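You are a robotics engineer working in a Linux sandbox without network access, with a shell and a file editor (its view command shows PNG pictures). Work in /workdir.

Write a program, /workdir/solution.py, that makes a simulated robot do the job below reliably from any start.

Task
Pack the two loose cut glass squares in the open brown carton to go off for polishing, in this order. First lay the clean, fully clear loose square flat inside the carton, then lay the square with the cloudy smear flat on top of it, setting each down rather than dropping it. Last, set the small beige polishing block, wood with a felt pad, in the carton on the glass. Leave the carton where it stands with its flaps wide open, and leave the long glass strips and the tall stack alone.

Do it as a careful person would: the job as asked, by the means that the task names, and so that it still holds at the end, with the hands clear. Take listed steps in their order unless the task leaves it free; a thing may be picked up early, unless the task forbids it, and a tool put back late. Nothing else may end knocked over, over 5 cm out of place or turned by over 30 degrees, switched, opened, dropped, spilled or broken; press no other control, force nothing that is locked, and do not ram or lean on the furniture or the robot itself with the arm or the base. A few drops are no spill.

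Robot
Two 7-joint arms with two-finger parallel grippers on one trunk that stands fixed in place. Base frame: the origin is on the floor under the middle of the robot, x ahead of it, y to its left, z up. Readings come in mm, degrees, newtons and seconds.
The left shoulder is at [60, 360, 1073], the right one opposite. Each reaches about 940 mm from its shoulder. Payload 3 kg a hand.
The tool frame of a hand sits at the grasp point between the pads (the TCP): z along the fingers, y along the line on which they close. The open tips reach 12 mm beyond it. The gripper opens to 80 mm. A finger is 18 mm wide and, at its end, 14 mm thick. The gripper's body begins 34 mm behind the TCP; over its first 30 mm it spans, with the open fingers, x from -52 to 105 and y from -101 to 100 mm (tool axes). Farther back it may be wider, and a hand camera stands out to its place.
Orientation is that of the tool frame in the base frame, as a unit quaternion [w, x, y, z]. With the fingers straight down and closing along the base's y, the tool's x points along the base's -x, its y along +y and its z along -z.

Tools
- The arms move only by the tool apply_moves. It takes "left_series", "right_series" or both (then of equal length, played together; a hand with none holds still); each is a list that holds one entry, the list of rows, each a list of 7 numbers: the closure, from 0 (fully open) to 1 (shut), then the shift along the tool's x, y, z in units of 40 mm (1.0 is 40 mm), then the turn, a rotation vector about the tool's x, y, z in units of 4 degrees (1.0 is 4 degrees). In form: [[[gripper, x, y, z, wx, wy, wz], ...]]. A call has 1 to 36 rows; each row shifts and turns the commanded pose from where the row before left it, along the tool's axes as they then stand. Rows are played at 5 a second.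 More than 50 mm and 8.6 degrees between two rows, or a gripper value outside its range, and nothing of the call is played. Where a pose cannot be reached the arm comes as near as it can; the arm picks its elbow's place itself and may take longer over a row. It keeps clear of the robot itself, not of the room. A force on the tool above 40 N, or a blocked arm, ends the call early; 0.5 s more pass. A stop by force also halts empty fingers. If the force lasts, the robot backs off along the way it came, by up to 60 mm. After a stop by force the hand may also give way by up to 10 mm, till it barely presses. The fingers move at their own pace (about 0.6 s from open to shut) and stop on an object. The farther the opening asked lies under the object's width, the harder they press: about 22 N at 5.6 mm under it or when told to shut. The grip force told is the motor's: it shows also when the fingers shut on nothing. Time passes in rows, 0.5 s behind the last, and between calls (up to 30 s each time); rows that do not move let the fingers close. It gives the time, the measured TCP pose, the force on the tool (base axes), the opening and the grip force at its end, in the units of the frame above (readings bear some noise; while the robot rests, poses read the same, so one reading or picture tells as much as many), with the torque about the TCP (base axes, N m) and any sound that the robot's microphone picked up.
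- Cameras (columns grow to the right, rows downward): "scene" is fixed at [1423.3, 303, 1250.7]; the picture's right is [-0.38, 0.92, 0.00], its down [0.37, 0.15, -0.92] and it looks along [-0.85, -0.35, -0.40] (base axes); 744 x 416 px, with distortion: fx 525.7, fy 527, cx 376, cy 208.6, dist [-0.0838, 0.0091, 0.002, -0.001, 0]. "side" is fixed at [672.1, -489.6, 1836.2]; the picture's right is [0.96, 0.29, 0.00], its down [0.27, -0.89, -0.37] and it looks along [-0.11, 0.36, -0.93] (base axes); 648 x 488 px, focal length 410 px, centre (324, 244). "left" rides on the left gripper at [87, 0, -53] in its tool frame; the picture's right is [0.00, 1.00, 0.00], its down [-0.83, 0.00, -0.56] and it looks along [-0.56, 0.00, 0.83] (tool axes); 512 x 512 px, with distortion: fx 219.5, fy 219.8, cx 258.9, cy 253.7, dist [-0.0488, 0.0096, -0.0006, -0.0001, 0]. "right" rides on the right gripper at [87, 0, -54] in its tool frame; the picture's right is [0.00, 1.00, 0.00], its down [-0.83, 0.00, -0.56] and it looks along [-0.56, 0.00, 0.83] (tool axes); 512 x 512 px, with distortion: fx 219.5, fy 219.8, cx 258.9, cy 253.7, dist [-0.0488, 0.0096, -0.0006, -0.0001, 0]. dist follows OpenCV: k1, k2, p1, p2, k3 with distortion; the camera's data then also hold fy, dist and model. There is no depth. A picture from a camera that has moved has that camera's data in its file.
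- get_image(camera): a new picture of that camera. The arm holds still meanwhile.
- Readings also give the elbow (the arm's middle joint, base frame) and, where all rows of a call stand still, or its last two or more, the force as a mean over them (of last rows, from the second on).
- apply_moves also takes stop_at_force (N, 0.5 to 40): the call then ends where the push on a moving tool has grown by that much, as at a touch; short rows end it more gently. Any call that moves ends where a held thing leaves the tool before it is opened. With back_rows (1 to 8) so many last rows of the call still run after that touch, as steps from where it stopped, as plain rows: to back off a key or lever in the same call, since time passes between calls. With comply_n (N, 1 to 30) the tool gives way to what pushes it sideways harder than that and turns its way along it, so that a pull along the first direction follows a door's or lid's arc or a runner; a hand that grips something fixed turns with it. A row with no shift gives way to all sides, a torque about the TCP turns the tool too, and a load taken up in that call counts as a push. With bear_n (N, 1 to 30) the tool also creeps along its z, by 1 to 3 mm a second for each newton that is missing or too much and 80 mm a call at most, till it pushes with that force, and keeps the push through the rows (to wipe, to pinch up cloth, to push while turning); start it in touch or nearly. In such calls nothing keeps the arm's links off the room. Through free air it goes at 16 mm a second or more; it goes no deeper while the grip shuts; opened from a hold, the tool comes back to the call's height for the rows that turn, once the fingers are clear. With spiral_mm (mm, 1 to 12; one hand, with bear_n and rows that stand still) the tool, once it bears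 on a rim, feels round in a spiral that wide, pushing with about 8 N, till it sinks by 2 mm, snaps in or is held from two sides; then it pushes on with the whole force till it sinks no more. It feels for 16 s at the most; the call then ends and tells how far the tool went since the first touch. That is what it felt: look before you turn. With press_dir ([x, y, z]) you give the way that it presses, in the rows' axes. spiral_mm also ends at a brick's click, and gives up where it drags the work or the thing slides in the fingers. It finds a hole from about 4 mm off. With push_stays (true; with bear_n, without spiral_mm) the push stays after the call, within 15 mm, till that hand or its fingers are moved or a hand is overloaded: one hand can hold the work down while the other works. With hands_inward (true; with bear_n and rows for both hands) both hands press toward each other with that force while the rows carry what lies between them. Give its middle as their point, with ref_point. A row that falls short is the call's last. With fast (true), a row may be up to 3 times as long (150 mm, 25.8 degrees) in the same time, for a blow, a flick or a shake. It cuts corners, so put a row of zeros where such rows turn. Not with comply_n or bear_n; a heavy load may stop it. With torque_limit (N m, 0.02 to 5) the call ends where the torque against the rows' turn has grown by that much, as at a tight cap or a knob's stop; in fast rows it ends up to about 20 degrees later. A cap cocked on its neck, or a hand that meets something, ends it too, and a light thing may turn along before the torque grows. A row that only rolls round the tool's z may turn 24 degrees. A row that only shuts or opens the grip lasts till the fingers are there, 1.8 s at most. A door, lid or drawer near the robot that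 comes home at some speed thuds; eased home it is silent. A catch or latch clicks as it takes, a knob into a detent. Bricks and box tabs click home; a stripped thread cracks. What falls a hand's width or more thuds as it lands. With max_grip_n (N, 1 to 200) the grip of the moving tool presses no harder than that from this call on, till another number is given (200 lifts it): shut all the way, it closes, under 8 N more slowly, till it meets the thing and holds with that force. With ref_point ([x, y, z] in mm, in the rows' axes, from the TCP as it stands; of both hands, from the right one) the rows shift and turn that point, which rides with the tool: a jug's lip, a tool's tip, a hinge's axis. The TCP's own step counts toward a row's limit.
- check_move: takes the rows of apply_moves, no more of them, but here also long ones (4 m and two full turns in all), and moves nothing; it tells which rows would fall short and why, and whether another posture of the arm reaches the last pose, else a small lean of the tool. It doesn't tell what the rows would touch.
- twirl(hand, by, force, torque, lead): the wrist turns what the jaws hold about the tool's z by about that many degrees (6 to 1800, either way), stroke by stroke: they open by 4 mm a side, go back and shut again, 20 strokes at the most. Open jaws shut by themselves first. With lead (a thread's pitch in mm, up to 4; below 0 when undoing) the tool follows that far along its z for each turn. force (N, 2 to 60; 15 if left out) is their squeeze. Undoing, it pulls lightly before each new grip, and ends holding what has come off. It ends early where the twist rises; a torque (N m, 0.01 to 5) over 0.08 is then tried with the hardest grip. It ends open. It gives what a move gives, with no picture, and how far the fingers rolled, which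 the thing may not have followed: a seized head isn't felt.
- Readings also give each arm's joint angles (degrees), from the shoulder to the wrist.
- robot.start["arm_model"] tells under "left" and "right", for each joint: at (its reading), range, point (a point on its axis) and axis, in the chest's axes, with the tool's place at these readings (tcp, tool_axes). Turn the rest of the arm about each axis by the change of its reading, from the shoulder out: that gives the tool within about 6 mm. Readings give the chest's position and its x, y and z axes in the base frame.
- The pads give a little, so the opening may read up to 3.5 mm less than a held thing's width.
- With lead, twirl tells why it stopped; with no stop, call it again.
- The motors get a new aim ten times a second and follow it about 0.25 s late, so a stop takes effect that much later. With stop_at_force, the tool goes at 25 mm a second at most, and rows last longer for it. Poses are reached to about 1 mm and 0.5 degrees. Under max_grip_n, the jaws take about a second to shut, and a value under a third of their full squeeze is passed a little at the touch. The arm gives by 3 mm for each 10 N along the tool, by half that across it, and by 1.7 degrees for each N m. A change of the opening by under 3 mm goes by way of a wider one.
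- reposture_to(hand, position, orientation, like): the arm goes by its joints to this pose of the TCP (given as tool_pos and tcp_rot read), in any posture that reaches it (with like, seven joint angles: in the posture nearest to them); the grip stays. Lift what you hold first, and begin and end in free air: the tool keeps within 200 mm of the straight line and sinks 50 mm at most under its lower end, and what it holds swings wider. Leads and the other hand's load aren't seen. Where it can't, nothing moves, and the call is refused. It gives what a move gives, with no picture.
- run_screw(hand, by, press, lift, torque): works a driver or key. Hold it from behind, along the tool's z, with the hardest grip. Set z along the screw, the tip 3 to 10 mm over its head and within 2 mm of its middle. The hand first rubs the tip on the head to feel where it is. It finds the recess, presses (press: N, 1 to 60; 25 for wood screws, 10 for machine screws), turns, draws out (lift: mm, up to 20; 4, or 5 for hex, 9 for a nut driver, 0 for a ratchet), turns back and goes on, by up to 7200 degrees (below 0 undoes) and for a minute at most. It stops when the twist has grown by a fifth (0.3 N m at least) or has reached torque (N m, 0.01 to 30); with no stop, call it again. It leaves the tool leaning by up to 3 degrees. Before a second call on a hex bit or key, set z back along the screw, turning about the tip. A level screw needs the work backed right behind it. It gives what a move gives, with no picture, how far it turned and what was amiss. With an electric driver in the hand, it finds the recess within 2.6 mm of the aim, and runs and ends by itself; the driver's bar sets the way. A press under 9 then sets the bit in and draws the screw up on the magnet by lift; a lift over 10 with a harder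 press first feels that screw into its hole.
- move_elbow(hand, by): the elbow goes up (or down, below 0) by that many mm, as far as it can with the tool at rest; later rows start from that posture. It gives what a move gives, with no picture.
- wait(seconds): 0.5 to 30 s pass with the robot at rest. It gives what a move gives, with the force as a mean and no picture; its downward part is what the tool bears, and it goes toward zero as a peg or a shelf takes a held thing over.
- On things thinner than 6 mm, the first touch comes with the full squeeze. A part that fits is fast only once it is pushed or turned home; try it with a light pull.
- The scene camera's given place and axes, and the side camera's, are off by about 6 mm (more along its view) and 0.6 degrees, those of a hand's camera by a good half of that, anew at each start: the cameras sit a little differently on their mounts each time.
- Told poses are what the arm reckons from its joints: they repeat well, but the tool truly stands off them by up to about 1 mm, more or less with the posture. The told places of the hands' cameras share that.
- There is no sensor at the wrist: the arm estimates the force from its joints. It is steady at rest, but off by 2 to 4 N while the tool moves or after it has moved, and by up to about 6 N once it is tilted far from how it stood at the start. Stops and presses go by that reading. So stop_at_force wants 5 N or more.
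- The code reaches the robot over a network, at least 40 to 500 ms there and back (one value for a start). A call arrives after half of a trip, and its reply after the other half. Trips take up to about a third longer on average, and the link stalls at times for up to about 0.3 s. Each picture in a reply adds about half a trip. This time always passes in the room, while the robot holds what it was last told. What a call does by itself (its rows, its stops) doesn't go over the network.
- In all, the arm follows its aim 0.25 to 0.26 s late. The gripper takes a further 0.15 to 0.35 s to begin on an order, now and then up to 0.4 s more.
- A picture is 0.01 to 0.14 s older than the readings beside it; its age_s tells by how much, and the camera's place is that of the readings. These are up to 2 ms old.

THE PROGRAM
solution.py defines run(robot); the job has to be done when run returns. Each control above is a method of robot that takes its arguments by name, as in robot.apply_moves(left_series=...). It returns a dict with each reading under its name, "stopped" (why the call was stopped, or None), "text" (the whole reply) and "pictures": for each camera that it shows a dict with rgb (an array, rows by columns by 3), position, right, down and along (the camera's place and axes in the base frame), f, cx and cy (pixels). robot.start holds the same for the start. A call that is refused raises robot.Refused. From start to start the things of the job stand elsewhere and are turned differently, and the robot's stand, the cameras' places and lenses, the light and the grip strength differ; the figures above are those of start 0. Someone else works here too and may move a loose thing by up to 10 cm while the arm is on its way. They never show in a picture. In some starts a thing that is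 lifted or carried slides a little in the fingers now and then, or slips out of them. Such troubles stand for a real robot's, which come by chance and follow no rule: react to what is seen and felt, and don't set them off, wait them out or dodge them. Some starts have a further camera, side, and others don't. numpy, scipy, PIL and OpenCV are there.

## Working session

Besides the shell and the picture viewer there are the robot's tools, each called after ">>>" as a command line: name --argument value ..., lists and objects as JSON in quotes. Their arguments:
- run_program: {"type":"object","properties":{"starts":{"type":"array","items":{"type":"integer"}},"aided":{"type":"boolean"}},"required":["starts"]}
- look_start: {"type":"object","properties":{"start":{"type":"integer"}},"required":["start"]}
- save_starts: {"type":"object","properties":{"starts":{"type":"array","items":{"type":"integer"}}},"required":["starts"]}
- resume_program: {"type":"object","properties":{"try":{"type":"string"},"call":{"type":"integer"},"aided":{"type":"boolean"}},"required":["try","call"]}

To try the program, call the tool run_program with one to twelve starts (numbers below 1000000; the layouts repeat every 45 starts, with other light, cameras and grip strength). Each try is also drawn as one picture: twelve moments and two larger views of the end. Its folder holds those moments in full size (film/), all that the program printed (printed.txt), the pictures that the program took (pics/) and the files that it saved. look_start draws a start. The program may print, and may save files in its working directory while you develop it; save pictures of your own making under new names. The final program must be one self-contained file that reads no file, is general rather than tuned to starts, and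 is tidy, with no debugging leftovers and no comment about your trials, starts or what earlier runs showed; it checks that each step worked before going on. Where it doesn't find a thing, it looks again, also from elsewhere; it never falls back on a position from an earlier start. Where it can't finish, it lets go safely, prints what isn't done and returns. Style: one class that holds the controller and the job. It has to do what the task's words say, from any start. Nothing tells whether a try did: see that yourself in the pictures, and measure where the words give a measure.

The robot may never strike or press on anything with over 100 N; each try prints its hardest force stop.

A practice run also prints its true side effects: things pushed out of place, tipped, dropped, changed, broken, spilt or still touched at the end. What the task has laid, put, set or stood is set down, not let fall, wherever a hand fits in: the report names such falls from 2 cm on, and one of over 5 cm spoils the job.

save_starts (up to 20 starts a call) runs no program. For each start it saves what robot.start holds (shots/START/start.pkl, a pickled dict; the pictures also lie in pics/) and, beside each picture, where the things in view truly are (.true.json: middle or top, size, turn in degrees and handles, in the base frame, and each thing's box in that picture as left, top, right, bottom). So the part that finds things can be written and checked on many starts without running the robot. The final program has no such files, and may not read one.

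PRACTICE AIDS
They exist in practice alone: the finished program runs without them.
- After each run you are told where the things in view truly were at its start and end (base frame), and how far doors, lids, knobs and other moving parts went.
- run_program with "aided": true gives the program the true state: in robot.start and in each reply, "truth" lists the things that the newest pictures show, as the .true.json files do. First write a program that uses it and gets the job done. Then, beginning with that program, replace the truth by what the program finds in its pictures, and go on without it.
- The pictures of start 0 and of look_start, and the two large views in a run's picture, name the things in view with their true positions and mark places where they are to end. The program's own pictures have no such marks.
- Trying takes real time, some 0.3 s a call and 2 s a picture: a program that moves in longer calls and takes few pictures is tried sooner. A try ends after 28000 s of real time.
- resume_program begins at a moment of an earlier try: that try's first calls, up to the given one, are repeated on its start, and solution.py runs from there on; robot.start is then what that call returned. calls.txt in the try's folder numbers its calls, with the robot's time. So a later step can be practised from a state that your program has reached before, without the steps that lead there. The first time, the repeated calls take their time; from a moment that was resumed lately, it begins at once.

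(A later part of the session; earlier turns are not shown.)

>>> run_program --starts '[60,61,62,63,64,65,67,68,69,70,71,72]' --aided true

```text
start 60: the program ran to its end; ended at 305 s after 125 calls; force stops 0; side effects: none; picture: runs/027_start60/film.png
truly, at the start (base frame, mm): single glass square middle [636.0, -118.0, 802.0], turned -93.0 degrees; small carton top [670.0, 242.0, 804.0], turned -101.0 degrees; smeared glass square middle [573.0, -465.0, 802.0], turned 47.0 degrees; felt polishing block middle [668.0, 555.0, 815.0], turned -102.0 degrees; carton front flap middle [575.0, 259.0, 886.0], turned to 150.0 degrees (shut 0.0, open 150.0); second square of the single glass strip middle [661.0, 1.0, 802.0], turned -91.0 degrees; first square of the single glass strip middle [552.0, 3.0, 802.0], turned -91.0 degrees; third square of the single glass strip middle [770.0, -1.0, 802.0], turned -91.0 degrees; carton back flap middle [765.0, 224.0, 886.0], turned to 150.0 degrees (shut 0.0, open 150.0); first square of the left glass strip middle [806.0, -338.0, 802.0], turned -90.0 degrees; small carton middle [670.0, 242.0, 835.0], turned -101.0 degrees; fourth square of the single glass strip middle [879.0, -2.0, 802.0], turned -91.0 degrees; second square of the left glass strip middle [915.0, -338.0, 802.0], turned -90.0 degrees; first square of the middle glass strip middle [806.0, -448.0, 802.0], turned -90.0 degrees
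truly, at the end (base frame, mm): single glass square middle [675.0, 258.0, 806.0], turned -10.0 degrees; small carton top [670.0, 243.0, 804.0], turned -100.0 degrees; smeared glass square middle [674.0, 258.0, 811.0], turned 170.0 degrees; felt polishing block middle [684.0, 247.0, 829.0], turned 171.0 degrees; carton front flap middle [576.0, 260.0, 886.0], turned to 150.0 degrees (shut 0.0, open 150.0); small carton middle [670.0, 243.0, 835.0], turned -100.0 degrees; carton back flap middle [765.0, 226.0, 886.0], turned to 150.0 degrees (shut 0.0, open 150.0); first square of the single glass strip middle [552.0, 3.0, 802.0], turned -91.0 degrees; second square of the single glass strip middle [661.0, 1.0, 802.0], turned -91.0 degrees; first square of the middle glass strip middle [806.0, -448.0, 802.0], turned -90.0 degrees; first square of the right glass strip middle [807.0, -558.0, 802.0], turned -90.0 degrees; first square of the left glass strip middle [806.0, -338.0, 802.0], turned -90.0 degrees; third square of the single glass strip middle [770.0, -1.0, 802.0], turned -91.0 degrees
truly, parts that move: carton front flap turns from 0 (shut) to 150 (open) degrees: 150 at the start, 150 to 150 on the way, 150 at the end; carton back flap turns from 0 (shut) to 150 (open) degrees: 150 at the start, 150 to 150 on the way, 150 at the end
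A step failed: the left arm was stopped in row 9 (left hand): the held thing left the tool; the commanded pose is now the measured one.

start 61: the program ran to its end; ended at 302 s after 124 calls; force stops 0; side effects: none; picture: runs/027_start61/film.png
truly, at the start (base frame, mm): single glass square middle [693.0, -156.0, 802.0], turned 98.0 degrees; small carton top [817.0, 305.0, 804.0], turned -10.0 degrees; smeared glass square middle [519.0, -445.0, 802.0], turned -135.0 degrees; felt polishing block middle [615.0, 498.0, 815.0], turned 45.0 degrees; carton front flap middle [801.0, 210.0, 886.0], turned to 150.0 degrees (shut 0.0, open 150.0); first square of the single glass strip middle [502.0, 3.0, 802.0], turned -91.0 degrees; second square of the single glass strip middle [611.0, 1.0, 802.0], turned -91.0 degrees; small carton middle [817.0, 305.0, 835.0], turned -10.0 degrees; carton back flap middle [833.0, 400.0, 886.0], turned to 150.0 degrees (shut 0.0, open 150.0); third square of the single glass strip middle [720.0, -1.0, 802.0], turned -91.0 degrees; first square of the left glass strip middle [756.0, -338.0, 802.0], turned -90.0 degrees; first square of the middle glass strip middle [756.0, -448.0, 802.0], turned -90.0 degrees; fourth square of the single glass strip middle [829.0, -2.0, 802.0], turned -91.0 degrees
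truly, at the end (base frame, mm): single glass square middle [834.0, 303.0, 806.0], turned 81.0 degrees; small carton top [819.0, 305.0, 804.0], turned -9.0 degrees; smeared glass square middle [834.0, 301.0, 811.0], turned -99.0 degrees; felt polishing block middle [824.0, 300.0, 829.0], turned -98.0 degrees; first square of the single glass strip middle [502.0, 3.0, 802.0], turned -91.0 degrees; carton front flap middle [803.0, 210.0, 886.0], turned to 150.0 degrees (shut 0.0, open 150.0); second square of the single glass strip middle [611.0, 1.0, 802.0], turned -91.0 degrees; first square of the middle glass strip middle [756.0, -448.0, 802.0], turned -90.0 degrees; first square of the right glass strip middle [757.0, -558.0, 802.0], turned -90.0 degrees; first square of the left glass strip middle [756.0, -338.0, 802.0], turned -90.0 degrees; third square of the single glass strip middle [720.0, -1.0, 802.0], turned -91.0 degrees; small carton middle [819.0, 305.0, 835.0], turned -9.0 degrees; carton back flap middle [834.0, 400.0, 886.0], turned to 150.0 degrees (shut 0.0, open 150.0)
truly, parts that move: carton front flap turns from 0 (shut) to 150 (open) degrees: 150 at the start, 150 to 150 on the way, 150 at the end; carton back flap turns from 0 (shut) to 150 (open) degrees: 150 at the start, 150 to 150 on the way, 150 at the end

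start 62: the program ran to its end; ended at 287 s after 116 calls; force stops 0; side effects: none; picture: runs/027_start62/film.png
truly, at the start (base frame, mm): single glass square middle [727.0, -202.0, 802.0], turned 106.0 degrees; small carton top [855.0, 411.0, 804.0], turned -136.0 degrees; smeared glass square middle [643.0, -514.0, 802.0], turned -23.0 degrees; felt polishing block middle [628.0, 267.0, 815.0], turned 52.0 degrees; first square of the single glass strip middle [552.0, 3.0, 802.0], turned -91.0 degrees; second square of the single glass strip middle [661.0, 1.0, 802.0], turned -91.0 degrees; first square of the left glass strip middle [806.0, -338.0, 802.0], turned -90.0 degrees; third square of the single glass strip middle [770.0, -1.0, 802.0], turned -91.0 degrees; first square of the middle glass strip middle [806.0, -448.0, 802.0], turned -90.0 degrees; fourth square of the single glass strip middle [879.0, -2.0, 802.0], turned -91.0 degrees; second square of the left glass strip middle [915.0, -338.0, 802.0], turned -90.0 degrees
truly, at the end (base frame, mm): single glass square middle [868.0, 421.0, 806.0], turned 134.0 degrees; small carton top [856.0, 412.0, 804.0], turned -136.0 degrees; smeared glass square middle [868.0, 420.0, 811.0], turned 44.0 degrees; felt polishing block middle [851.0, 420.0, 829.0], turned 135.0 degrees; first square of the single glass strip middle [552.0, 3.0, 802.0], turned -91.0 degrees; second square of the single glass strip middle [661.0, 1.0, 802.0], turned -91.0 degrees; first square of the middle glass strip middle [806.0, -448.0, 802.0], turned -90.0 degrees; first square of the right glass strip middle [807.0, -558.0, 802.0], turned -90.0 degrees; first square of the left glass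 strip middle [806.0, -338.0, 802.0], turned -90.0 degrees; carton front flap middle [789.0, 481.0, 886.0], turned to 150.0 degrees (shut 0.0, open 150.0); third square of the single glass strip middle [770.0, -1.0, 802.0], turned -91.0 degrees
truly, parts that move: carton back flap turns from 0 (shut) to 150 (open) degrees: 150 at the start, 150 to 150 on the way, 150 at the end; carton front flap turns from 0 (shut) to 150 (open) degrees: 150 at the start, 150 to 150 on the way, 150 at the end

start 63: the program ran to its end; ended at 395 s after 163 calls; force stops 0; side effects: none; picture: runs/027_start63/film.png
truly, at the start (base frame, mm): single glass square middle [669.0, -101.0, 802.0], turned 73.0 degrees; small carton top [717.0, 269.0, 804.0], turned -98.0 degrees; smeared glass square middle [638.0, -283.0, 802.0], turned 136.0 degrees; felt polishing block middle [775.0, 504.0, 815.0], turned -76.0 degrees; carton front flap middle [622.0, 282.0, 886.0], turned to 150.0 degrees (shut 0.0, open 150.0); small carton middle [717.0, 269.0, 835.0], turned -98.0 degrees; carton back flap middle [812.0, 256.0, 886.0], turned to 150.0 degrees (shut 0.0, open 150.0); first square of the left glass strip middle [806.0, -288.0, 802.0], turned -90.0 degrees; first square of the single glass strip middle [553.0, 53.0, 802.0], turned -91.0 degrees; second square of the single glass strip middle [661.0, 51.0, 802.0], turned -91.0 degrees; first square of the middle glass strip middle [806.0, -398.0, 802.0], turned -90.0 degrees; third square of the single glass strip middle [770.0, 49.0, 802.0], turned -91.0 degrees
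truly, at the end (base frame, mm): single glass square middle [721.0, 285.0, 806.0], turned 172.0 degrees; small carton top [717.0, 270.0, 804.0], turned -98.0 degrees; smeared glass square middle [722.0, 285.0, 811.0], turned -98.0 degrees; felt polishing block middle [725.0, 275.0, 829.0], turned -8.0 degrees; carton front flap middle [622.0, 283.0, 886.0], turned to 150.0 degrees (shut 0.0, open 150.0); first square of the single glass strip middle [553.0, 53.0, 802.0], turned -91.0 degrees; small carton middle [717.0, 270.0, 835.0], turned -98.0 degrees; second square of the single glass strip middle [661.0, 51.0, 802.0], turned -91.0 degrees; carton back flap middle [813.0, 257.0, 886.0], turned to 150.0 degrees (shut 0.0, open 150.0); first square of the middle glass strip middle [806.0, -398.0, 802.0], turned -90.0 degrees; first square of the right glass strip middle [807.0, -508.0, 802.0], turned -90.0 degrees; third square of the single glass strip middle [770.0, 49.0, 802.0], turned -91.0 degrees
truly, parts that move: carton front flap turns from 0 (shut) to 150 (open) degrees: 150 at the start, 150 to 150 on the way, 150 at the end; carton back flap turns from 0 (shut) to 150 (open) degrees: 150 at the start, 150 to 150 on the way, 150 at the end
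A step failed: the left arm was stopped in row 9 (left hand): the held thing left the tool; the commanded pose is now the measured one.
A step failed: the left arm was stopped in row 12 (left hand): the held thing left the tool; the commanded pose is now the measured one.
A step failed: the left arm was stopped in row 8 (left hand): the held thing left the tool; the commanded pose is now the measured one.

start 64: the program ran to its end; ended at 205 s after 93 calls; force stops 0; side effects: none; picture: runs/027_start64/film.png
truly, at the start (base frame, mm): single glass square middle [547.0, -351.0, 802.0], turned 176.0 degrees; small carton top [812.0, 297.0, 804.0], turned -176.0 degrees; smeared glass square middle [523.0, -535.0, 802.0], turned 47.0 degrees; felt polishing block middle [691.0, 448.0, 815.0], turned 120.0 degrees; carton back flap middle [819.0, 201.0, 886.0], turned to 150.0 degrees (shut 0.0, open 150.0); small carton middle [812.0, 297.0, 835.0], turned -176.0 degrees; carton front flap middle [805.0, 393.0, 886.0], turned to 150.0 degrees (shut 0.0, open 150.0); first square of the left glass strip middle [756.0, -388.0, 802.0], turned -90.0 degrees; second square of the single glass strip middle [611.0, -49.0, 802.0], turned -91.0 degrees; third square of the single glass strip middle [720.0, -51.0, 802.0], turned -91.0 degrees; first square of the middle glass strip middle [756.0, -498.0, 802.0], turned -90.0 degrees; first square of the single glass strip middle [502.0, -47.0, 802.0], turned -91.0 degrees; fourth square of the single glass strip middle [829.0, -52.0, 802.0], turned -91.0 degrees; second square of the left glass strip middle [865.0, -388.0, 802.0], turned -90.0 degrees; first square of the right glass strip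 middle [757.0, -608.0, 802.0], turned -90.0 degrees; second square of the middle glass strip middle [865.0, -497.0, 802.0], turned -90.0 degrees
truly, at the end (base frame, mm): single glass square middle [829.0, 297.0, 806.0], turned -176.0 degrees; small carton top [813.0, 297.0, 804.0], turned -176.0 degrees; smeared glass square middle [469.0, -272.0, 802.0], turned 84.0 degrees; felt polishing block middle [691.0, 448.0, 815.0], turned 120.0 degrees; first square of the single glass strip middle [502.0, -47.0, 802.0], turned -91.0 degrees; second square of the single glass strip middle [611.0, -49.0, 802.0], turned -91.0 degrees; first square of the middle glass strip middle [756.0, -498.0, 802.0], turned -90.0 degrees; first square of the left glass strip middle [756.0, -388.0, 802.0], turned -90.0 degrees; first square of the right glass strip middle [757.0, -608.0, 802.0], turned -90.0 degrees
truly, parts that move: carton back flap turns from 0 (shut) to 150 (open) degrees: 150 at the start, 150 to 150 on the way, 150 at the end; carton front flap turns from 0 (shut) to 150 (open) degrees: 150 at the start, 150 to 150 on the way, 150 at the end
A step failed: the left hand fell short of [ 381. -263.  802.].
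A step failed: the left hand fell short of [ 311. -256.  899.].
A step failed: the left hand fell short of [ 815.  299. 1032.].
A step failed: the left hand fell short of [ 500.  210. 1093.].
A step failed: the left hand fell short of [ 815.  299. 1032.].
A step failed: the left hand fell short of [ 500.  210. 1093.].
A step failed: the left hand fell short of [ 815.  299. 1032.].
A step failed: the left hand fell short of [ 500.  210. 1093.].
A step failed: the left hand fell short of [ 815.  299. 1032.].
A step failed: the left hand fell short of [ 500.  210. 1093.].
A step failed: the left hand fell short of [ 815.  299. 1032.].
Stopped, as the smeared square could not be packed. Not packed: smeared square, block.

start 65: the program ran to its end; ended at 358 s after 131 calls; force stops 0; side effects: none; picture: runs/027_start65/film.png
truly, at the start (base frame, mm): single glass square middle [687.0, -214.0, 802.0], turned 151.0 degrees; small carton top [897.0, 243.0, 804.0], turned -141.0 degrees; smeared glass square middle [735.0, -477.0, 802.0], turned 86.0 degrees; felt polishing block middle [964.0, 420.0, 815.0], turned -17.0 degrees; first square of the single glass strip middle [602.0, 3.0, 802.0], turned -91.0 degrees; carton front flap middle [836.0, 318.0, 886.0], turned to 150.0 degrees (shut 0.0, open 150.0); second square of the single glass strip middle [711.0, 1.0, 802.0], turned -91.0 degrees; small carton middle [897.0, 243.0, 835.0], turned -141.0 degrees; third square of the single glass strip middle [820.0, -1.0, 802.0], turned -91.0 degrees; carton back flap middle [958.0, 168.0, 886.0], turned to 150.0 degrees (shut 0.0, open 150.0)
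truly, at the end (base frame, mm): single glass square middle [910.0, 252.0, 806.0], turned -141.0 degrees; small carton top [897.0, 243.0, 804.0], turned -141.0 degrees; smeared glass square middle [910.0, 253.0, 811.0], turned 129.0 degrees; felt polishing block middle [897.0, 238.0, 829.0], turned -32.0 degrees; first square of the single glass strip middle [602.0, 3.0, 802.0], turned -91.0 degrees; carton front flap middle [836.0, 318.0, 886.0], turned to 150.0 degrees (shut 0.0, open 150.0); second square of the single glass strip middle [711.0, 1.0, 802.0], turned -91.0 degrees
truly, parts that move: carton front flap turns from 0 (shut) to 150 (open) degrees: 150 at the start, 150 to 150 on the way, 150 at the end; carton back flap turns from 0 (shut) to 150 (open) degrees: 150 at the start, 150 to 150 on the way, 150 at the end

start 67: the program ran to its end; ended at 288 s after 122 calls; force stops 0; side effects: none; picture: runs/027_start67/film.png
truly, at the start (base frame, mm): single glass square middle [800.0, -144.0, 802.0], turned -29.0 degrees; small carton top [674.0, 172.0, 804.0], turned 28.0 degrees; smeared glass square middle [617.0, -409.0, 802.0], turned -28.0 degrees; felt polishing block middle [757.0, 332.0, 815.0], turned 0.0 degrees; carton back flap middle [628.0, 257.0, 886.0], turned to 150.0 degrees (shut 0.0, open 150.0); carton front flap middle [720.0, 87.0, 886.0], turned to 150.0 degrees (shut 0.0, open 150.0); small carton middle [674.0, 172.0, 835.0], turned 28.0 degrees; first square of the single glass strip middle [602.0, 3.0, 802.0], turned -91.0 degrees; second square of the single glass strip middle [711.0, 1.0, 802.0], turned -91.0 degrees; first square of the left glass strip middle [856.0, -338.0,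 802.0], turned -90.0 degrees
truly, at the end (base frame, mm): single glass square middle [690.0, 181.0, 806.0], turned 28.0 degrees; small carton top [676.0, 173.0, 804.0], turned 28.0 degrees; smeared glass square middle [691.0, 179.0, 811.0], turned 29.0 degrees; felt polishing block middle [684.0, 172.0, 829.0], turned 88.0 degrees; carton back flap middle [631.0, 257.0, 886.0], turned to 150.0 degrees (shut 0.0, open 150.0); small carton middle [676.0, 173.0, 835.0], turned 28.0 degrees; carton front flap middle [722.0, 88.0, 886.0], turned to 150.0 degrees (shut 0.0, open 150.0); first square of the single glass strip middle [602.0, 3.0, 802.0], turned -91.0 degrees; second square of the single glass strip middle [711.0, 1.0, 802.0], turned -91.0 degrees
truly, parts that move: carton back flap turns from 0 (shut) to 150 (open) degrees: 150 at the start, 150 to 150 on the way, 150 at the end; carton front flap turns from 0 (shut) to 150 (open) degrees: 150 at the start, 150 to 150 on the way, 150 at the end

start 68: the program ran to its end; ended at 354 s after 140 calls; force stops 0; side effects: none; picture: runs/027_start68/film.png
truly, at the start (base frame, mm): single glass square middle [611.0, -194.0, 802.0], turned 144.0 degrees; small carton top [897.0, 127.0, 804.0], turned -6.0 degrees; smeared glass square middle [653.0, -417.0, 802.0], turned -48.0 degrees; felt polishing block middle [867.0, 435.0, 815.0], turned -30.0 degrees; first square of the single glass strip middle [602.0, -47.0, 802.0], turned -91.0 degrees; first square of the left glass strip middle [856.0, -388.0, 802.0], turned -90.0 degrees; second square of the single glass strip middle [711.0, -49.0, 802.0], turned -91.0 degrees; first square of the middle glass strip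 middle [856.0, -498.0, 802.0], turned -90.0 degrees
truly, at the end (base frame, mm): single glass square middle [913.0, 123.0, 806.0], turned 174.0 degrees; small carton top [899.0, 127.0, 804.0], turned -6.0 degrees; smeared glass square middle [913.0, 127.0, 811.0], turned -6.0 degrees; felt polishing block middle [880.0, 126.0, 829.0], turned 116.0 degrees; first square of the single glass strip middle [602.0, -47.0, 802.0], turned -91.0 degrees; second square of the single glass strip middle [711.0, -49.0, 802.0], turned -91.0 degrees
truly, parts that move: carton front flap turns from 0 (shut) to 150 (open) degrees: 150 at the start, 150 to 150 on the way, 150 at the end; carton back flap turns from 0 (shut) to 150 (open) degrees: 150 at the start, 150 to 150 on the way, 150 at the end
A step failed: the left arm was stopped in row 17 (left hand): the held thing left the tool; the commanded pose is now the measured one.
A step failed: the left arm was stopped in row 10 (left hand): the held thing left the tool; the commanded pose is now the measured one.

start 69: the program ran to its end; ended at 276 s after 123 calls; force stops 0; side effects: none; picture: runs/027_start69/film.png
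truly, at the start (base frame, mm): single glass square middle [626.0, -222.0, 802.0], turned 178.0 degrees; small carton top [786.0, 133.0, 804.0], turned 20.0 degrees; smeared glass square middle [621.0, -564.0, 802.0], turned 0.0 degrees; felt polishing block middle [891.0, 331.0, 815.0], turned 19.0 degrees; carton back flap middle [753.0, 223.0, 886.0], turned to 150.0 degrees (shut 0.0, open 150.0); carton front flap middle [819.0, 43.0, 886.0], turned to 150.0 degrees (shut 0.0, open 150.0); small carton middle [786.0, 133.0, 835.0], turned 20.0 degrees; second square of the single glass strip middle [661.0, -49.0, 802.0], turned -91.0 degrees; first square of the single glass strip middle [552.0, -47.0, 802.0], turned -91.0 degrees; third square of the single glass strip middle [770.0, -51.0, 802.0], turned -91.0 degrees; fourth square of the single glass strip middle [879.0, -52.0, 802.0], turned -91.0 degrees; first square of the left glass strip middle [806.0, -388.0, 802.0], turned -90.0 degrees
truly, at the end (base frame, mm): single glass square middle [803.0, 138.0, 806.0], turned -160.0 degrees; small carton top [788.0, 134.0, 804.0], turned 20.0 degrees; smeared glass square middle [803.0, 137.0, 811.0], turned 20.0 degrees; felt polishing block middle [793.0, 136.0, 829.0], turned 94.0 degrees; carton back flap middle [755.0, 224.0, 886.0], turned to 150.0 degrees (shut 0.0, open 150.0); first square of the single glass strip middle [552.0, -47.0, 802.0], turned -91.0 degrees; small carton middle [788.0, 134.0, 835.0], turned 20.0 degrees; carton front flap middle [821.0, 43.0, 886.0], turned to 150.0 degrees (shut 0.0, open 150.0); second square of the single glass strip middle [661.0, -49.0, 802.0], turned -91.0 degrees; first square of the middle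 glass strip middle [806.0, -498.0, 802.0], turned -90.0 degrees; first square of the left glass strip middle [806.0, -388.0, 802.0], turned -90.0 degrees
truly, parts that move: carton back flap turns from 0 (shut) to 150 (open) degrees: 150 at the start, 150 to 150 on the way, 150 at the end; carton front flap turns from 0 (shut) to 150 (open) degrees: 150 at the start, 150 to 150 on the way, 150 at the end

start 70: the program ran to its end; ended at 203 s after 101 calls; force stops 1, the hardest at 40 N; side effects: none; picture: runs/027_start70/film.png
truly, at the start (base frame, mm): single glass square middle [498.0, -273.0, 802.0], turned -173.0 degrees; small carton top [622.0, 236.0, 804.0], turned 110.0 degrees; smeared glass square middle [587.0, -542.0, 802.0], turned 113.0 degrees; felt polishing block middle [865.0, 532.0, 815.0], turned -134.0 degrees; carton back flap middle [531.0, 204.0, 886.0], turned to 150.0 degrees (shut 0.0, open 150.0); carton front flap middle [713.0, 268.0, 886.0], turned to 150.0 degrees (shut 0.0, open 150.0); small carton middle [622.0, 236.0, 835.0], turned 110.0 degrees; first square of the left glass strip middle [756.0, -338.0, 802.0], turned -90.0 degrees; second square of the single glass strip middle [611.0, 1.0, 802.0], turned -91.0 degrees; first square of the single glass strip middle [502.0, 3.0, 802.0], turned -91.0 degrees; third square of the single glass strip middle [720.0, -1.0, 802.0], turned -91.0 degrees; first square of the middle glass strip middle [756.0, -448.0, 802.0], turned -90.0 degrees; second square of the left glass strip middle [865.0, -338.0, 802.0], turned -90.0 degrees
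truly, at the end (base frame, mm): single glass square middle [617.0, 251.0, 806.0], turned -70.0 degrees; small carton top [622.0, 237.0, 804.0], turned 110.0 degrees; smeared glass square middle [470.0, -270.0, 802.0], turned 85.0 degrees; felt polishing block middle [865.0, 532.0, 815.0], turned -134.0 degrees; first square of the single glass strip middle [502.0, 3.0, 802.0], turned -91.0 degrees; first square of the middle glass strip middle [756.0, -448.0, 802.0], turned -90.0 degrees; first square of the right glass strip middle [757.0, -558.0, 802.0], turned -90.0 degrees; first square of the left glass strip middle [756.0, -338.0, 802.0], turned -90.0 degrees; second square of the single glass strip middle [611.0, 1.0, 802.0], turned -91.0 degrees
truly, parts that move: carton back flap turns from 0 (shut) to 150 (open) degrees: 150 at the start, 150 to 150 on the way, 150 at the end; carton front flap turns from 0 (shut) to 150 (open) degrees: 150 at the start, 150 to 150 on the way, 150 at the end
A step failed: the left hand fell short of [ 380. -262.  802.].
A step failed: the left hand fell short of [ 311. -255.  907.].
A step failed: the left hand fell short of [ 625.  239. 1029.].
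A step failed: the left hand fell short of [ 497.  197. 1092.].
A step failed: the left hand fell short of [ 625.  239. 1029.].
A step failed: the left hand fell short of [ 500.  210. 1093.].
A step failed: the left hand fell short of [ 625.  239. 1029.].
A step failed: the left hand fell short of [ 500.  210. 1093.].
A step failed: the left hand fell short of [ 625.  239. 1029.].
A step failed: the left hand fell short of [ 500.  210. 1093.].
A step failed: the left hand fell short of [ 625.  239. 1029.].
Stopped, as the smeared square could not be packed. Not packed: smeared square, block.

start 71: the program ran to its end; ended at 323 s after 123 calls; force stops 0; side effects: none; picture: runs/027_start71/film.png
truly, at the start (base frame, mm): single glass square middle [787.0, -167.0, 802.0], turned 117.0 degrees; small carton top [946.0, 251.0, 804.0], turned -109.0 degrees; smeared glass square middle [587.0, -360.0, 802.0], turned 92.0 degrees; felt polishing block middle [788.0, 291.0, 815.0], turned 128.0 degrees; first square of the left glass strip middle [806.0, -338.0, 802.0], turned -90.0 degrees; carton front flap middle [855.0, 283.0, 886.0], turned to 150.0 degrees (shut 0.0, open 150.0); first square of the single glass strip middle [552.0, 3.0, 802.0], turned -91.0 degrees; second square of the single glass strip middle [661.0, 1.0, 802.0], turned -91.0 degrees; first square of the middle glass strip middle [806.0, -448.0, 802.0], turned -90.0 degrees; third square of the single glass strip middle [770.0, -1.0, 802.0], turned -91.0 degrees; second square of the left glass strip middle [915.0, -338.0, 802.0], turned -90.0 degrees; first square of the right glass strip middle [807.0, -558.0, 802.0], turned -90.0 degrees
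truly, at the end (base frame, mm): single glass square middle [951.0, 267.0, 806.0], turned 160.0 degrees; small carton top [946.0, 252.0, 804.0], turned -110.0 degrees; smeared glass square middle [950.0, 268.0, 811.0], turned 160.0 degrees; felt polishing block middle [936.0, 243.0, 829.0], turned -9.0 degrees; first square of the single glass strip middle [552.0, 3.0, 802.0], turned -91.0 degrees; second square of the single glass strip middle [661.0, 1.0, 802.0], turned -91.0 degrees; carton front flap middle [855.0, 285.0, 886.0], turned to 150.0 degrees (shut 0.0, open 150.0); first square of the middle glass strip middle [806.0, -448.0, 802.0], turned -90.0 degrees; first square of the right glass strip middle [807.0, -558.0, 802.0], turned -90.0 degrees; first square of the left glass strip middle [806.0, -338.0, 802.0], turned -90.0 degrees; third square of the single glass strip middle [770.0, -1.0, 802.0], turned -91.0 degrees
truly, parts that move: carton front flap turns from 0 (shut) to 150 (open) degrees: 150 at the start, 150 to 150 on the way, 150 at the end; carton back flap turns from 0 (shut) to 150 (open) degrees: 150 at the start, 150 to 150 on the way, 150 at the end

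start 72: the program ran to its end; ended at 281 s after 116 calls; force stops 0; side effects: none; picture: runs/027_start72/film.png
truly, at the start (base frame, mm): single glass square middle [613.0, -234.0, 802.0], turned 98.0 degrees; small carton top [792.0, 318.0, 804.0], turned 140.0 degrees; smeared glass square middle [675.0, -539.0, 802.0], turned -75.0 degrees; felt polishing block middle [711.0, 516.0, 815.0], turned -152.0 degrees; carton back flap middle [730.0, 244.0, 886.0], turned to 150.0 degrees (shut 0.0, open 150.0); first square of the single glass strip middle [552.0, 3.0, 802.0], turned -91.0 degrees; second square of the single glass strip middle [661.0, 1.0, 802.0], turned -91.0 degrees; third square of the single glass strip middle [770.0, -1.0, 802.0], turned -91.0 degrees; small carton middle [792.0, 318.0, 835.0], turned 140.0 degrees; first square of the left glass strip middle [806.0, -338.0, 802.0], turned -90.0 degrees; carton front flap middle [854.0, 392.0, 886.0], turned to 150.0 degrees (shut 0.0, open 150.0)
truly, at the end (base frame, mm): single glass square middle [805.0, 307.0, 806.0], turned 50.0 degrees; small carton top [793.0, 317.0, 804.0], turned 140.0 degrees; smeared glass square middle [804.0, 307.0, 811.0], turned -130.0 degrees; felt polishing block middle [803.0, 323.0, 829.0], turned 50.0 degrees; carton back flap middle [731.0, 243.0, 886.0], turned to 150.0 degrees (shut 0.0, open 150.0); first square of the single glass strip middle [552.0, 3.0, 802.0], turned -91.0 degrees; second square of the single glass strip middle [661.0, 1.0, 802.0], turned -91.0 degrees; small carton middle [793.0, 317.0, 835.0], turned 140.0 degrees; first square of the middle glass strip middle [806.0, -448.0, 802.0], turned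 -90.0 degrees; first square of the right glass strip middle [807.0, -558.0, 802.0], turned -90.0 degrees; first square of the left glass strip middle [806.0, -338.0, 802.0], turned -90.0 degrees; carton front flap middle [855.0, 391.0, 886.0], turned to 150.0 degrees (shut 0.0, open 150.0); third square of the single glass strip middle [770.0, -1.0, 802.0], turned -91.0 degrees
truly, parts that move: carton back flap turns from 0 (shut) to 150 (open) degrees: 150 at the start, 150 to 150 on the way, 150 at the end; carton front flap turns from 0 (shut) to 150 (open) degrees: 150 at the start, 150 to 150 on the way, 150 at the end
```

```bash
cd /workdir && for s in 64 70; do echo == $s; grep -n -B9 -A8 -m1 "A step failed" runs/027_start$s/log.txt | cut -c1-230; grep SHORT runs/027_start$s/log.txt | head -8; done
```

```text
== 64
41-   drag z 818.9 [0.9, -5.9, 14.0]
42-square smeared square [ 528.5 -272.7   84. ] err [ 0.5 -0.7  0. ] expected [ 528.1 -263.7   46.8] # 21
43-touch plan [ 528.5 -272.7   84. ] [ 467.4 -272.7   84. ] yaw -0 pitch 14 st 446
44-   touch z 819.2 [-1.0, -1.8, 3.2]
45-   there [ 0.2  7.7 11.6 12.1] [ 0.3 -0.8  0.2] # 22
46-   drag z 819.1 [6.6, -1.5, 15.0]
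47-square smeared square [ 470.6 -272.2   84.2] err [ 1.6 -0.2  0.2] expected [ 468.3 -273.    84. ] # 23
48-    pinch_square left hand out of reach, approached as far as the arm can: row 6 (row 6: the arm would meet the robot's body; short by 11.0 mm and 0.0 degrees)
49-   SHORT pinch_square left [ 380.6 -263.   801.8] [ 380.6 -262.8  839.3] [73.8, 52.4, 5.0, 96.7, -108.5, 83.5, 59.4]
50:A step failed: the left hand fell short of [ 381. -263.  802.].
51-    withdraw left hand out of reach, approached as far as the arm can: row 1 (row 1: the arm would meet the robot's body; short by 15.0 mm and 0.0 degrees)
52-   SHORT withdraw left [ 311.  -255.5  899.2] [ 380.8 -262.7  839.5] [73.7, 52.3, 5.0, 96.8, -108.5, 83.4, 59.3]
53-A step failed: the left hand fell short of [ 311. -256.  899.].
54-    look_into_carton left hand out of reach, approached as far as the arm can: row 6 (row 6: the arm would meet the other arm; short by 35.0 mm and 0.0 degrees)
55-   SHORT look_into_carton left [ 814.8  299.2 1031.6] [ 381.1 -261.9 1015. ] [72.2, 30.7, 6.0, 106.2, -105.7, 79.5, 47.6]
56-A step failed: the left hand fell short of [ 815.  299. 1032.].
57-plan 25.8 [ 4.   0.  -0.1  0.  14.  68.2 63.9 24.6 45.   0.1]
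58-    park left hand out of reach, approached as far as the arm can: row 1 (row 1: the arm would meet the other arm; short by 34.0 mm and 0.0 degrees)
   SHORT pinch_square left [ 380.6 -263.   801.8] [ 380.6 -262.8  839.3] [73.8, 52.4, 5.0, 96.7, -108.5, 83.5, 59.4]
   SHORT withdraw left [ 311.  -255.5  899.2] [ 380.8 -262.7  839.5] [73.7, 52.3, 5.0, 96.8, -108.5, 83.4, 59.3]
   SHORT look_into_carton left [ 814.8  299.2 1031.6] [ 381.1 -261.9 1015. ] [72.2, 30.7, 6.0, 106.2, -105.7, 79.5, 47.6]
   SHORT park left [ 500.   209.9 1092.9] [ 380.8 -262.  1014.6] [72.2, 30.7, 6.0, 106.2, -105.7, 79.5, 47.7]
   SHORT look_into_carton left [ 814.8  299.2 1031.6] [ 380.8 -262.  1014.6] [72.2, 30.7, 6.0, 106.2, -105.7, 79.5, 47.7]
   SHORT park left [ 500.   209.9 1092.9] [ 380.8 -262.  1014.6] [72.2, 30.7, 6.0, 106.2, -105.7, 79.5, 47.7]
   SHORT look_into_carton left [ 814.8  299.2 1031.6] [ 380.8 -262.  1014.6] [72.2, 30.7, 6.0, 106.2, -105.7, 79.5, 47.7]
   SHORT park left [ 500.   209.9 1092.9] [ 380.8 -262.  1014.6] [72.2, 30.7, 6.0, 106.2, -105.7, 79.5, 47.7]
== 70
46-   drag z 818.7 [-2.1, -3.7, 20.0]
47-square smeared square [ 532.5 -269.3   85.3] err [ 0.5 -0.3  0.3] expected [ 529.3 -276.7   23.1] # 23
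48-touch plan [ 532.5 -269.3   85.3] [ 468.6 -269.3   85.3] yaw -0 pitch 14 st 450
49-   touch z 818.8 [-0.6, 0.8, 2.3]
50-   there [ 0.1  6.4  8.9 10.6] [ 0.3 -1.1  0.1] # 24
51-   drag z 818.8 [5.5, 0.0, 14.6]
52-square smeared square [ 470.5 -270.6   85.2] err [ 0.5 -0.6  0.2] expected [ 468.5 -269.7   85.3] # 25
53-    pinch_square left hand out of reach, approached as far as the arm can: row 6 (row 6: the arm would meet the robot's body; short by 18.0 mm and 0.0 degrees)
54-   SHORT pinch_square left [ 380.4 -262.5  801.7] [ 380.4 -261.1  847. ] [78.4, 51.5, -0.3, 96.8, -104.5, 81.3, 59.6]
55:A step failed: the left hand fell short of [ 380. -262.  802.].
56-    withdraw left hand out of reach, approached as far as the arm can: row 1 (row 1: the arm would meet the robot's body; short by 10.0 mm and 0.0 degrees)
57-   SHORT withdraw left [ 310.7 -254.9  906.7] [ 380.6 -261.1  847.2] [78.3, 51.5, -0.3, 96.8, -104.5, 81.2, 59.5]
58-A step failed: the left hand fell short of [ 311. -255.  907.].
59-    look_into_carton left hand out of reach, approached as far as the arm can: row 6 (row 6: the arm would meet the other arm; short by 17.0 mm and 0.0 degrees)
60-   SHORT look_into_carton left [ 624.6  238.9 1028.9] [ 380.6 -262.5 1032.5] [77.4, 29.2, 0.2, 105.7, -102.8, 77.8, 46.1]
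61-A step failed: the left hand fell short of [ 625.  239. 1029.].
62-plan 26.2 [109.9   0.   -0.3   0.4  14.   67.7  62.3  25.2  45.4   0. ]
63-    park left hand out of reach, approached as far as the arm can: row 1 (row 1: the arm would meet the other arm; short by 16.0 mm and 0.0 degrees)
   SHORT pinch_square left [ 380.4 -262.5  801.7] [ 380.4 -261.1  847. ] [78.4, 51.5, -0.3, 96.8, -104.5, 81.3, 59.6]
   SHORT withdraw left [ 310.7 -254.9  906.7] [ 380.6 -261.1  847.2] [78.3, 51.5, -0.3, 96.8, -104.5, 81.2, 59.5]
   SHORT look_into_carton left [ 624.6  238.9 1028.9] [ 380.6 -262.5 1032.5] [77.4, 29.2, 0.2, 105.7, -102.8, 77.8, 46.1]
   SHORT park left [ 500.1  210.1 1093.1] [ 380.6 -262.5 1033.7] [77.4, 29.1, 0.2, 105.7, -102.8, 77.8, 46.1]
   SHORT look_into_carton left [ 624.6  238.9 1028.9] [ 380.6 -262.5 1033.7] [77.4, 29.1, 0.2, 105.7, -102.8, 77.8, 46.1]
   SHORT park left [ 500.1  210.1 1093.1] [ 380.6 -262.5 1033.7] [77.4, 29.1, 0.2, 105.7, -102.8, 77.8, 46.1]
   SHORT look_into_carton left [ 624.6  238.9 1028.9] [ 380.6 -262.5 1033.7] [77.4, 29.1, 0.2, 105.7, -102.8, 77.8, 46.1]
   SHORT park left [ 500.1  210.1 1093.1] [ 380.6 -262.5 1033.7] [77.4, 29.1, 0.2, 105.7, -102.8, 77.8, 46.1]
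```

```bash
cd /workdir && for s in 60 63 68; do echo == $s; grep -B4 -A2 "A step failed" runs/027_start$s/log.txt | cut -c1-200; done; grep -c . runs/027_*/log.txt; grep -h "SHORT\|STOP\|sound" runs/027_start{60,61,62,63,65,67,68,69,71,72}/log.txt | cut -c1-200
```

```text
== 60
   fit block block_in 0.30 [0.5 3.2 0.3] # 29
pack_   t 242 inhand [ 2.8 -0.3 12.2] yaw -101.0 tilt 0 [800.0, 830.0] carton [-1.1 -0.9  0.2] op 80.1 st 517
pack_   t 244 inhand [ 2.7 -0.4 12.3] yaw -101.0 tilt 0 [800.0, 830.0] carton [-1.1 -0.9  0.2] op 54.3 st 517
   STOP pack_block stopped in row 9 (left hand): the held thing left the tool; the commanded pose is now the 
A step failed: the left arm was stopped in row 9 (left hand): the held thing left the tool; the commanded pose is now the measured one.
   fit carton carton_in 0.39 [ 0.1  0.8 -0.2] # 30
PACKED block False [0, [800.0, 830.0]]
== 63
   fit block block_in 0.48 [ 0.1 -2.3  0.9] # 31
pack_   t 242 inhand [ 8.   1.2 12.3] yaw -76.0 tilt 0 [800.0, 830.0] carton [-0.3  0.8 -0.3] op 80.0 st 643
pack_   t 244 inhand [ 8.4 -0.  12.2] yaw -76.0 tilt 0 [800.0, 830.0] carton [-0.3  0.8 -0.3] op 54.8 st 643
   STOP pack_block stopped in row 9 (left hand): the held thing left the tool; the commanded pose is now the 
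A step failed: the left arm was stopped in row 9 (left hand): the held thing left the tool; the commanded pose is now the measured one.
   fit carton carton_in 0.39 [ 0.  -0.6  0.4] # 32
PACKED block False [0, [800.0, 830.0]]
--
   fit block block_in 0.48 [ 0.7 -1.7 -0. ] # 37
pack_   t 298 inhand [10.7  0.4 12. ] yaw -72.0 tilt 0 [800.0, 830.0] carton [-0.   0.8 -0.3] op 80.0 st 681
pack_   t 299 inhand [10.8  0.5 12.2] yaw -72.0 tilt 0 [800.0, 830.0] carton [-0.   0.8 -0.3] op 54.8 st 681
   STOP pack_block stopped in row 12 (left hand): the held thing left the tool; the commanded pose is now the
A step failed: the left arm was stopped in row 12 (left hand): the held thing left the tool; the commanded pose is now the measured one.
   SHORT look_into_carton left [ 720.1  266.8 1034.8] [ 719.8  269.9 1034.3] [17.6, 22.6, -11.5, 93.6, 4.9, 64.2, 87.2]
   fit carton carton_in 0.39 [ 0.5 -0.5  0.5] # 38
--
   fit block block_in 0.48 [-0.2 -2.8  0.9] # 41
pack_   t 334 inhand [ 7.7  0.7 12.1] yaw -79.0 tilt 0 [800.0, 830.0] carton [-0.2  0.7 -0.4] op 80.0 st 691
pack_   t 336 inhand [ 6.8  0.6 11.4] yaw -79.0 tilt 0 [800.0, 830.0] carton [-0.2  0.7 -0.4] op 54.8 st 691
   STOP pack_block stopped in row 8 (left hand): the held thing left the tool; the commanded pose is now the 
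A step failed: the left arm was stopped in row 8 (left hand): the held thing left the tool; the commanded pose is now the measured one.
   fit carton carton_in 0.38 [-0.1 -0.7  0.4] # 42
PACKED block False [0, [800.0, 830.0]]
== 68
   fit block block_in 0.44 [ 4.2 -3.2  0.6] # 29
pack_   t 242 inhand [-22.4   0.5  25.2] yaw -30.0 tilt 0 [800.0, 830.0] carton [ 0.2  0.4 -0.2] op 79.9 st 636
pack_   t 244 inhand [-22.5   0.3  25.2] yaw -29.0 tilt 0 [800.0, 830.0] carton [ 0.2  0.4 -0.2] op 54.7 st 636
   STOP pack_block stopped in row 17 (left hand): the held thing left the tool; the commanded pose is now the
A step failed: the left arm was stopped in row 17 (left hand): the held thing left the tool; the commanded pose is now the measured one.
   fit carton carton_in 0.33 [-0.4 -0.3  0.3] # 30
PACKED block False [0, [800.0, 830.0]]
--
   fit block block_in 0.31 [ 1.3 -0.4  0.6] # 33
pack_   t 279 inhand [-29.    1.5   1.7] yaw -1.0 tilt 0 [800.0, 830.0] carton [ 0.2  0.3 -0.2] op 79.6 st 695
pack_   t 282 inhand [-29.    0.4   1.3] yaw 0.0 tilt 0 [800.0, 830.0] carton [ 0.2  0.3 -0.2] op 54.7 st 695
   STOP pack_block stopped in row 10 (left hand): the held thing left the tool; the commanded pose is now the
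A step failed: the left arm was stopped in row 10 (left hand): the held thing left the tool; the commanded pose is now the measured one.
   fit carton carton_in 0.33 [-1.4 -0.8  0.5] # 34
PACKED block False [0, [800.0, 830.0]]
runs/027_start60/log.txt:90
runs/027_start61/log.txt:85
runs/027_start62/log.txt:81
runs/027_start63/log.txt:124
runs/027_start64/log.txt:88
runs/027_start65/log.txt:90
runs/027_start67/log.txt:85
runs/027_start68/log.txt:104
runs/027_start69/log.txt:85
runs/027_start70/log.txt:93
runs/027_start71/log.txt:85
runs/027_start72/log.txt:81
   STOP pack_block stopped in row 9 (left hand): the held thing left the tool; the commanded pose is now the 
   SHORT pack_square left [847.6 403.3 994.1] [851.  401.7 991.8] [1.7, 38.1, -2.4, 82.6, -36.1, 39.5, -21.7]
   STOP pack_block stopped in row 9 (left hand): the held thing left the tool; the commanded pose is now the 
   STOP pack_block stopped in row 12 (left hand): the held thing left the tool; the commanded pose is now the
   SHORT look_into_carton left [ 720.1  266.8 1034.8] [ 719.8  269.9 1034.3] [17.6, 22.6, -11.5, 93.6, 4.9, 64.2, 87.2]
   STOP pack_block stopped in row 8 (left hand): the held thing left the tool; the commanded pose is now the 
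   STOP pack_block stopped in row 17 (left hand): the held thing left the tool; the commanded pose is now the
   STOP pack_block stopped in row 10 (left hand): the held thing left the tool; the commanded pose is now the
   SHORT pack_square left [ 784.3  324.2 1003.5] [ 783.5  324.4 1006.6] [-46.8, 37.0, 53.2, 105.4, -13.5, 24.3, -125.2]
```

```bash
cd /workdir && sed -n '72,125p' runs/027_start63/log.txt | cut -c1-180; tail -45 runs/027_start63/calls.txt | cut -c1-160; cat runs/027_start63/printed.txt
```

```text
setting 1.7 None [  7.4   3.5   3.7   5.  -11.  269.7   0.    0.   -0.5  -0. ]
   fit block block_in 0.45 [-0.7 -1.6  0.6] # 30
setting 1.7 [774.3 502.4 -75.4] [  7.4   3.5   3.7   5.  -11.  269.7   0.    0.   -0.5  -0. ]
   fit block block_in 0.48 [ 0.1 -2.3  0.9] # 31
pack_   t 242 inhand [ 8.   1.2 12.3] yaw -76.0 tilt 0 [800.0, 830.0] carton [-0.3  0.8 -0.3] op 80.0 st 643
pack_   t 244 inhand [ 8.4 -0.  12.2] yaw -76.0 tilt 0 [800.0, 830.0] carton [-0.3  0.8 -0.3] op 54.8 st 643
   STOP pack_block stopped in row 9 (left hand): the held thing left the tool; the commanded pose is now the 
A step failed: the left arm was stopped in row 9 (left hand): the held thing left the tool; the commanded pose is now the measured one.
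   fit carton carton_in 0.39 [ 0.  -0.6  0.4] # 32
PACKED block False [0, [800.0, 830.0]]
   fit carton carton_in 0.39 [ 0.  -0.8  0.3] # 33
PACKED block False [0, [800.0, 830.0]]
setting 1.8 None [  5.    3.3   4.2   7.4 -11.8 270.9  -0.   -0.   -0.9  -0.1]
   fit block block_in 0.46 [-0.7 -0.9 -0.3] # 34
setting 1.8 [773.3 497.1 -72.3] [  5.    3.3   4.2   7.4 -11.8 270.9  -0.   -0.   -0.9  -0.1]
   fit block block_in 0.47 [ 0.6 -0.8 -0.6] # 35
   fit block block_in 0.48 [ 0.  -0.9  0.1] # 36
setting 1.8 [801.  557.1 -71.9] [ 10.5   3.6   3.6   5.8  -9.  270.7  -0.    0.    0.2   1. ]
   fit block block_in 0.48 [ 0.7 -1.7 -0. ] # 37
pack_   t 298 inhand [10.7  0.4 12. ] yaw -72.0 tilt 0 [800.0, 830.0] carton [-0.   0.8 -0.3] op 80.0 st 681
pack_   t 299 inhand [10.8  0.5 12.2] yaw -72.0 tilt 0 [800.0, 830.0] carton [-0.   0.8 -0.3] op 54.8 st 681
   STOP pack_block stopped in row 12 (left hand): the held thing left the tool; the commanded pose is now the
A step failed: the left arm was stopped in row 12 (left hand): the held thing left the tool; the commanded pose is now the measured one.
   SHORT look_into_carton left [ 720.1  266.8 1034.8] [ 719.8  269.9 1034.3] [17.6, 22.6, -11.5, 93.6, 4.9, 64.2, 87.2]
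   fit carton carton_in 0.39 [ 0.5 -0.5  0.5] # 38
PACKED block False [0, [800.0, 830.0]]
   fit carton carton_in 0.38 [ 0.2 -0.7  0.4] # 39
PACKED block False [0, [800.0, 830.0]]
setting 1.8 None [  7.5   3.6   3.8   5.2 -11.5 270.6  -0.1  -0.    1.1   2.3]
   fit block block_in 0.43 [-0.4 -2.   0.3] # 40
setting 1.7 [820.6 522.  -78.7] [  6.3   3.4   3.8   6.5 -11.3 270.   -0.    0.    0.3  -0.3]
   fit block block_in 0.48 [-0.2 -2.8  0.9] # 41
pack_   t 334 inhand [ 7.7  0.7 12.1] yaw -79.0 tilt 0 [800.0, 830.0] carton [-0.2  0.7 -0.4] op 80.0 st 691
pack_   t 336 inhand [ 6.8  0.6 11.4] yaw -79.0 tilt 0 [800.0, 830.0] carton [-0.2  0.7 -0.4] op 54.8 st 691
   STOP pack_block stopped in row 8 (left hand): the held thing left the tool; the commanded pose is now the 
A step failed: the left arm was stopped in row 8 (left hand): the held thing left the tool; the commanded pose is now the measured one.
   fit carton carton_in 0.38 [-0.1 -0.7  0.4] # 42
PACKED block False [0, [800.0, 830.0]]
   fit carton carton_in 0.38 [ 0.2 -0.6  0.3] # 43
PACKED block False [0, [800.0, 830.0]]
setting 1.8 None [  5.    3.3   4.2   7.4 -11.8 270.9  -0.   -0.   -0.9  -0.1]
   fit block block_in 0.47 [-0.3 -1.1 -0.6] # 44
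setting 1.8 [820.7 518.9 -77.6] [  7.2   3.2   4.4   6.7  -8.6 269.8  -0.   -0.    0.    0. ]
   fit block block_in 0.49 [ 0.7 -2.1  0.1] # 45
pack_   t 371 inhand [ 7.2  0.5 12.8] yaw -77.0 tilt 0 [800.0, 830.0] carton [-0.2  0.6 -0.3] op 79.6 st 691
pack_   t 373 inhand [ 7.1  0.3 13. ] yaw -78.0 tilt 0 [800.0, 830.0] carton [-0.2  0.6 -0.3] op 54.8 st 690
pack_   t 377 inhand [ 5.7 -0.  19.7] yaw -8.0 tilt 7 [881.0, 922.0] carton [-0.2  0.6 -0.3] op 54.4 st 611
pack_ T t 381 inhand [ 6.4  0.1 19.2] yaw -8.0 tilt 3 [815.0, 849.0] carton [-0.2  0.6 -0.3] op 54.4 st 608
pack_   t 383 inhand [ 6.9 -0.4 22.2] yaw -8.0 tilt 0 [814.0, 844.0] carton [-0.2  0.6 -0.3] op 63.4 st 607
pack_   t 385 inhand [ 2.2 -0.1 92. ] yaw -8.0 tilt 0 [814.0, 844.0] carton [-0.2  0.6 -0.3] op 63.4 st 610
   fit carton carton_in 0.39 [-0.3 -0.4  0.3] # 46
PACKED block True [0, [814.0, 844.0]]
end t 394.9 calls 163
119 265.5 s apply_moves
120 265.6 s get_image
121 277.8 s apply_moves
122 279.2 s apply_moves
123 279.2 s get_image
124 280.5 s apply_moves
125 283.1 s apply_moves
126 283.2 s get_image
127 294.2 s apply_moves
128 295.6 s apply_moves
129 295.7 s get_image
130 297.6 s apply_moves
131 299.4 s apply_moves
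132 302.3 s apply_moves
133 308.1 s apply_moves
134 308.2 s get_image
135 309.7 s apply_moves
136 309.8 s get_image
137 320.2 s apply_moves
138 320.3 s get_image
139 330.7 s apply_moves
140 332.1 s apply_moves
141 332.2 s get_image
142 334.1 s apply_moves
143 336.1 s apply_moves
144 338.1 s apply_moves
145 344.1 s apply_moves
146 344.1 s get_image
147 345.6 s apply_moves
148 345.7 s get_image
149 356.1 s apply_moves
150 356.2 s get_image
151 367.4 s apply_moves
152 368.8 s apply_moves
153 368.9 s get_image
154 370.8 s apply_moves
155 372.6 s apply_moves
156 377.1 s apply_moves
157 381.3 s apply_moves
158 382.9 s apply_moves
159 385.0 s apply_moves
160 389.7 s apply_moves
161 389.8 s get_image
162 393.5 s apply_moves
163 394.9 s apply_moves
A step failed: the left arm was stopped in row 9 (left hand): the held thing left the tool; the commanded pose is now the measured one.
A step failed: the left arm was stopped in row 12 (left hand): the held thing left the tool; the commanded pose is now the measured one.
A step failed: the left arm was stopped in row 8 (left hand): the held thing left the tool; the commanded pose is now the measured one.
```

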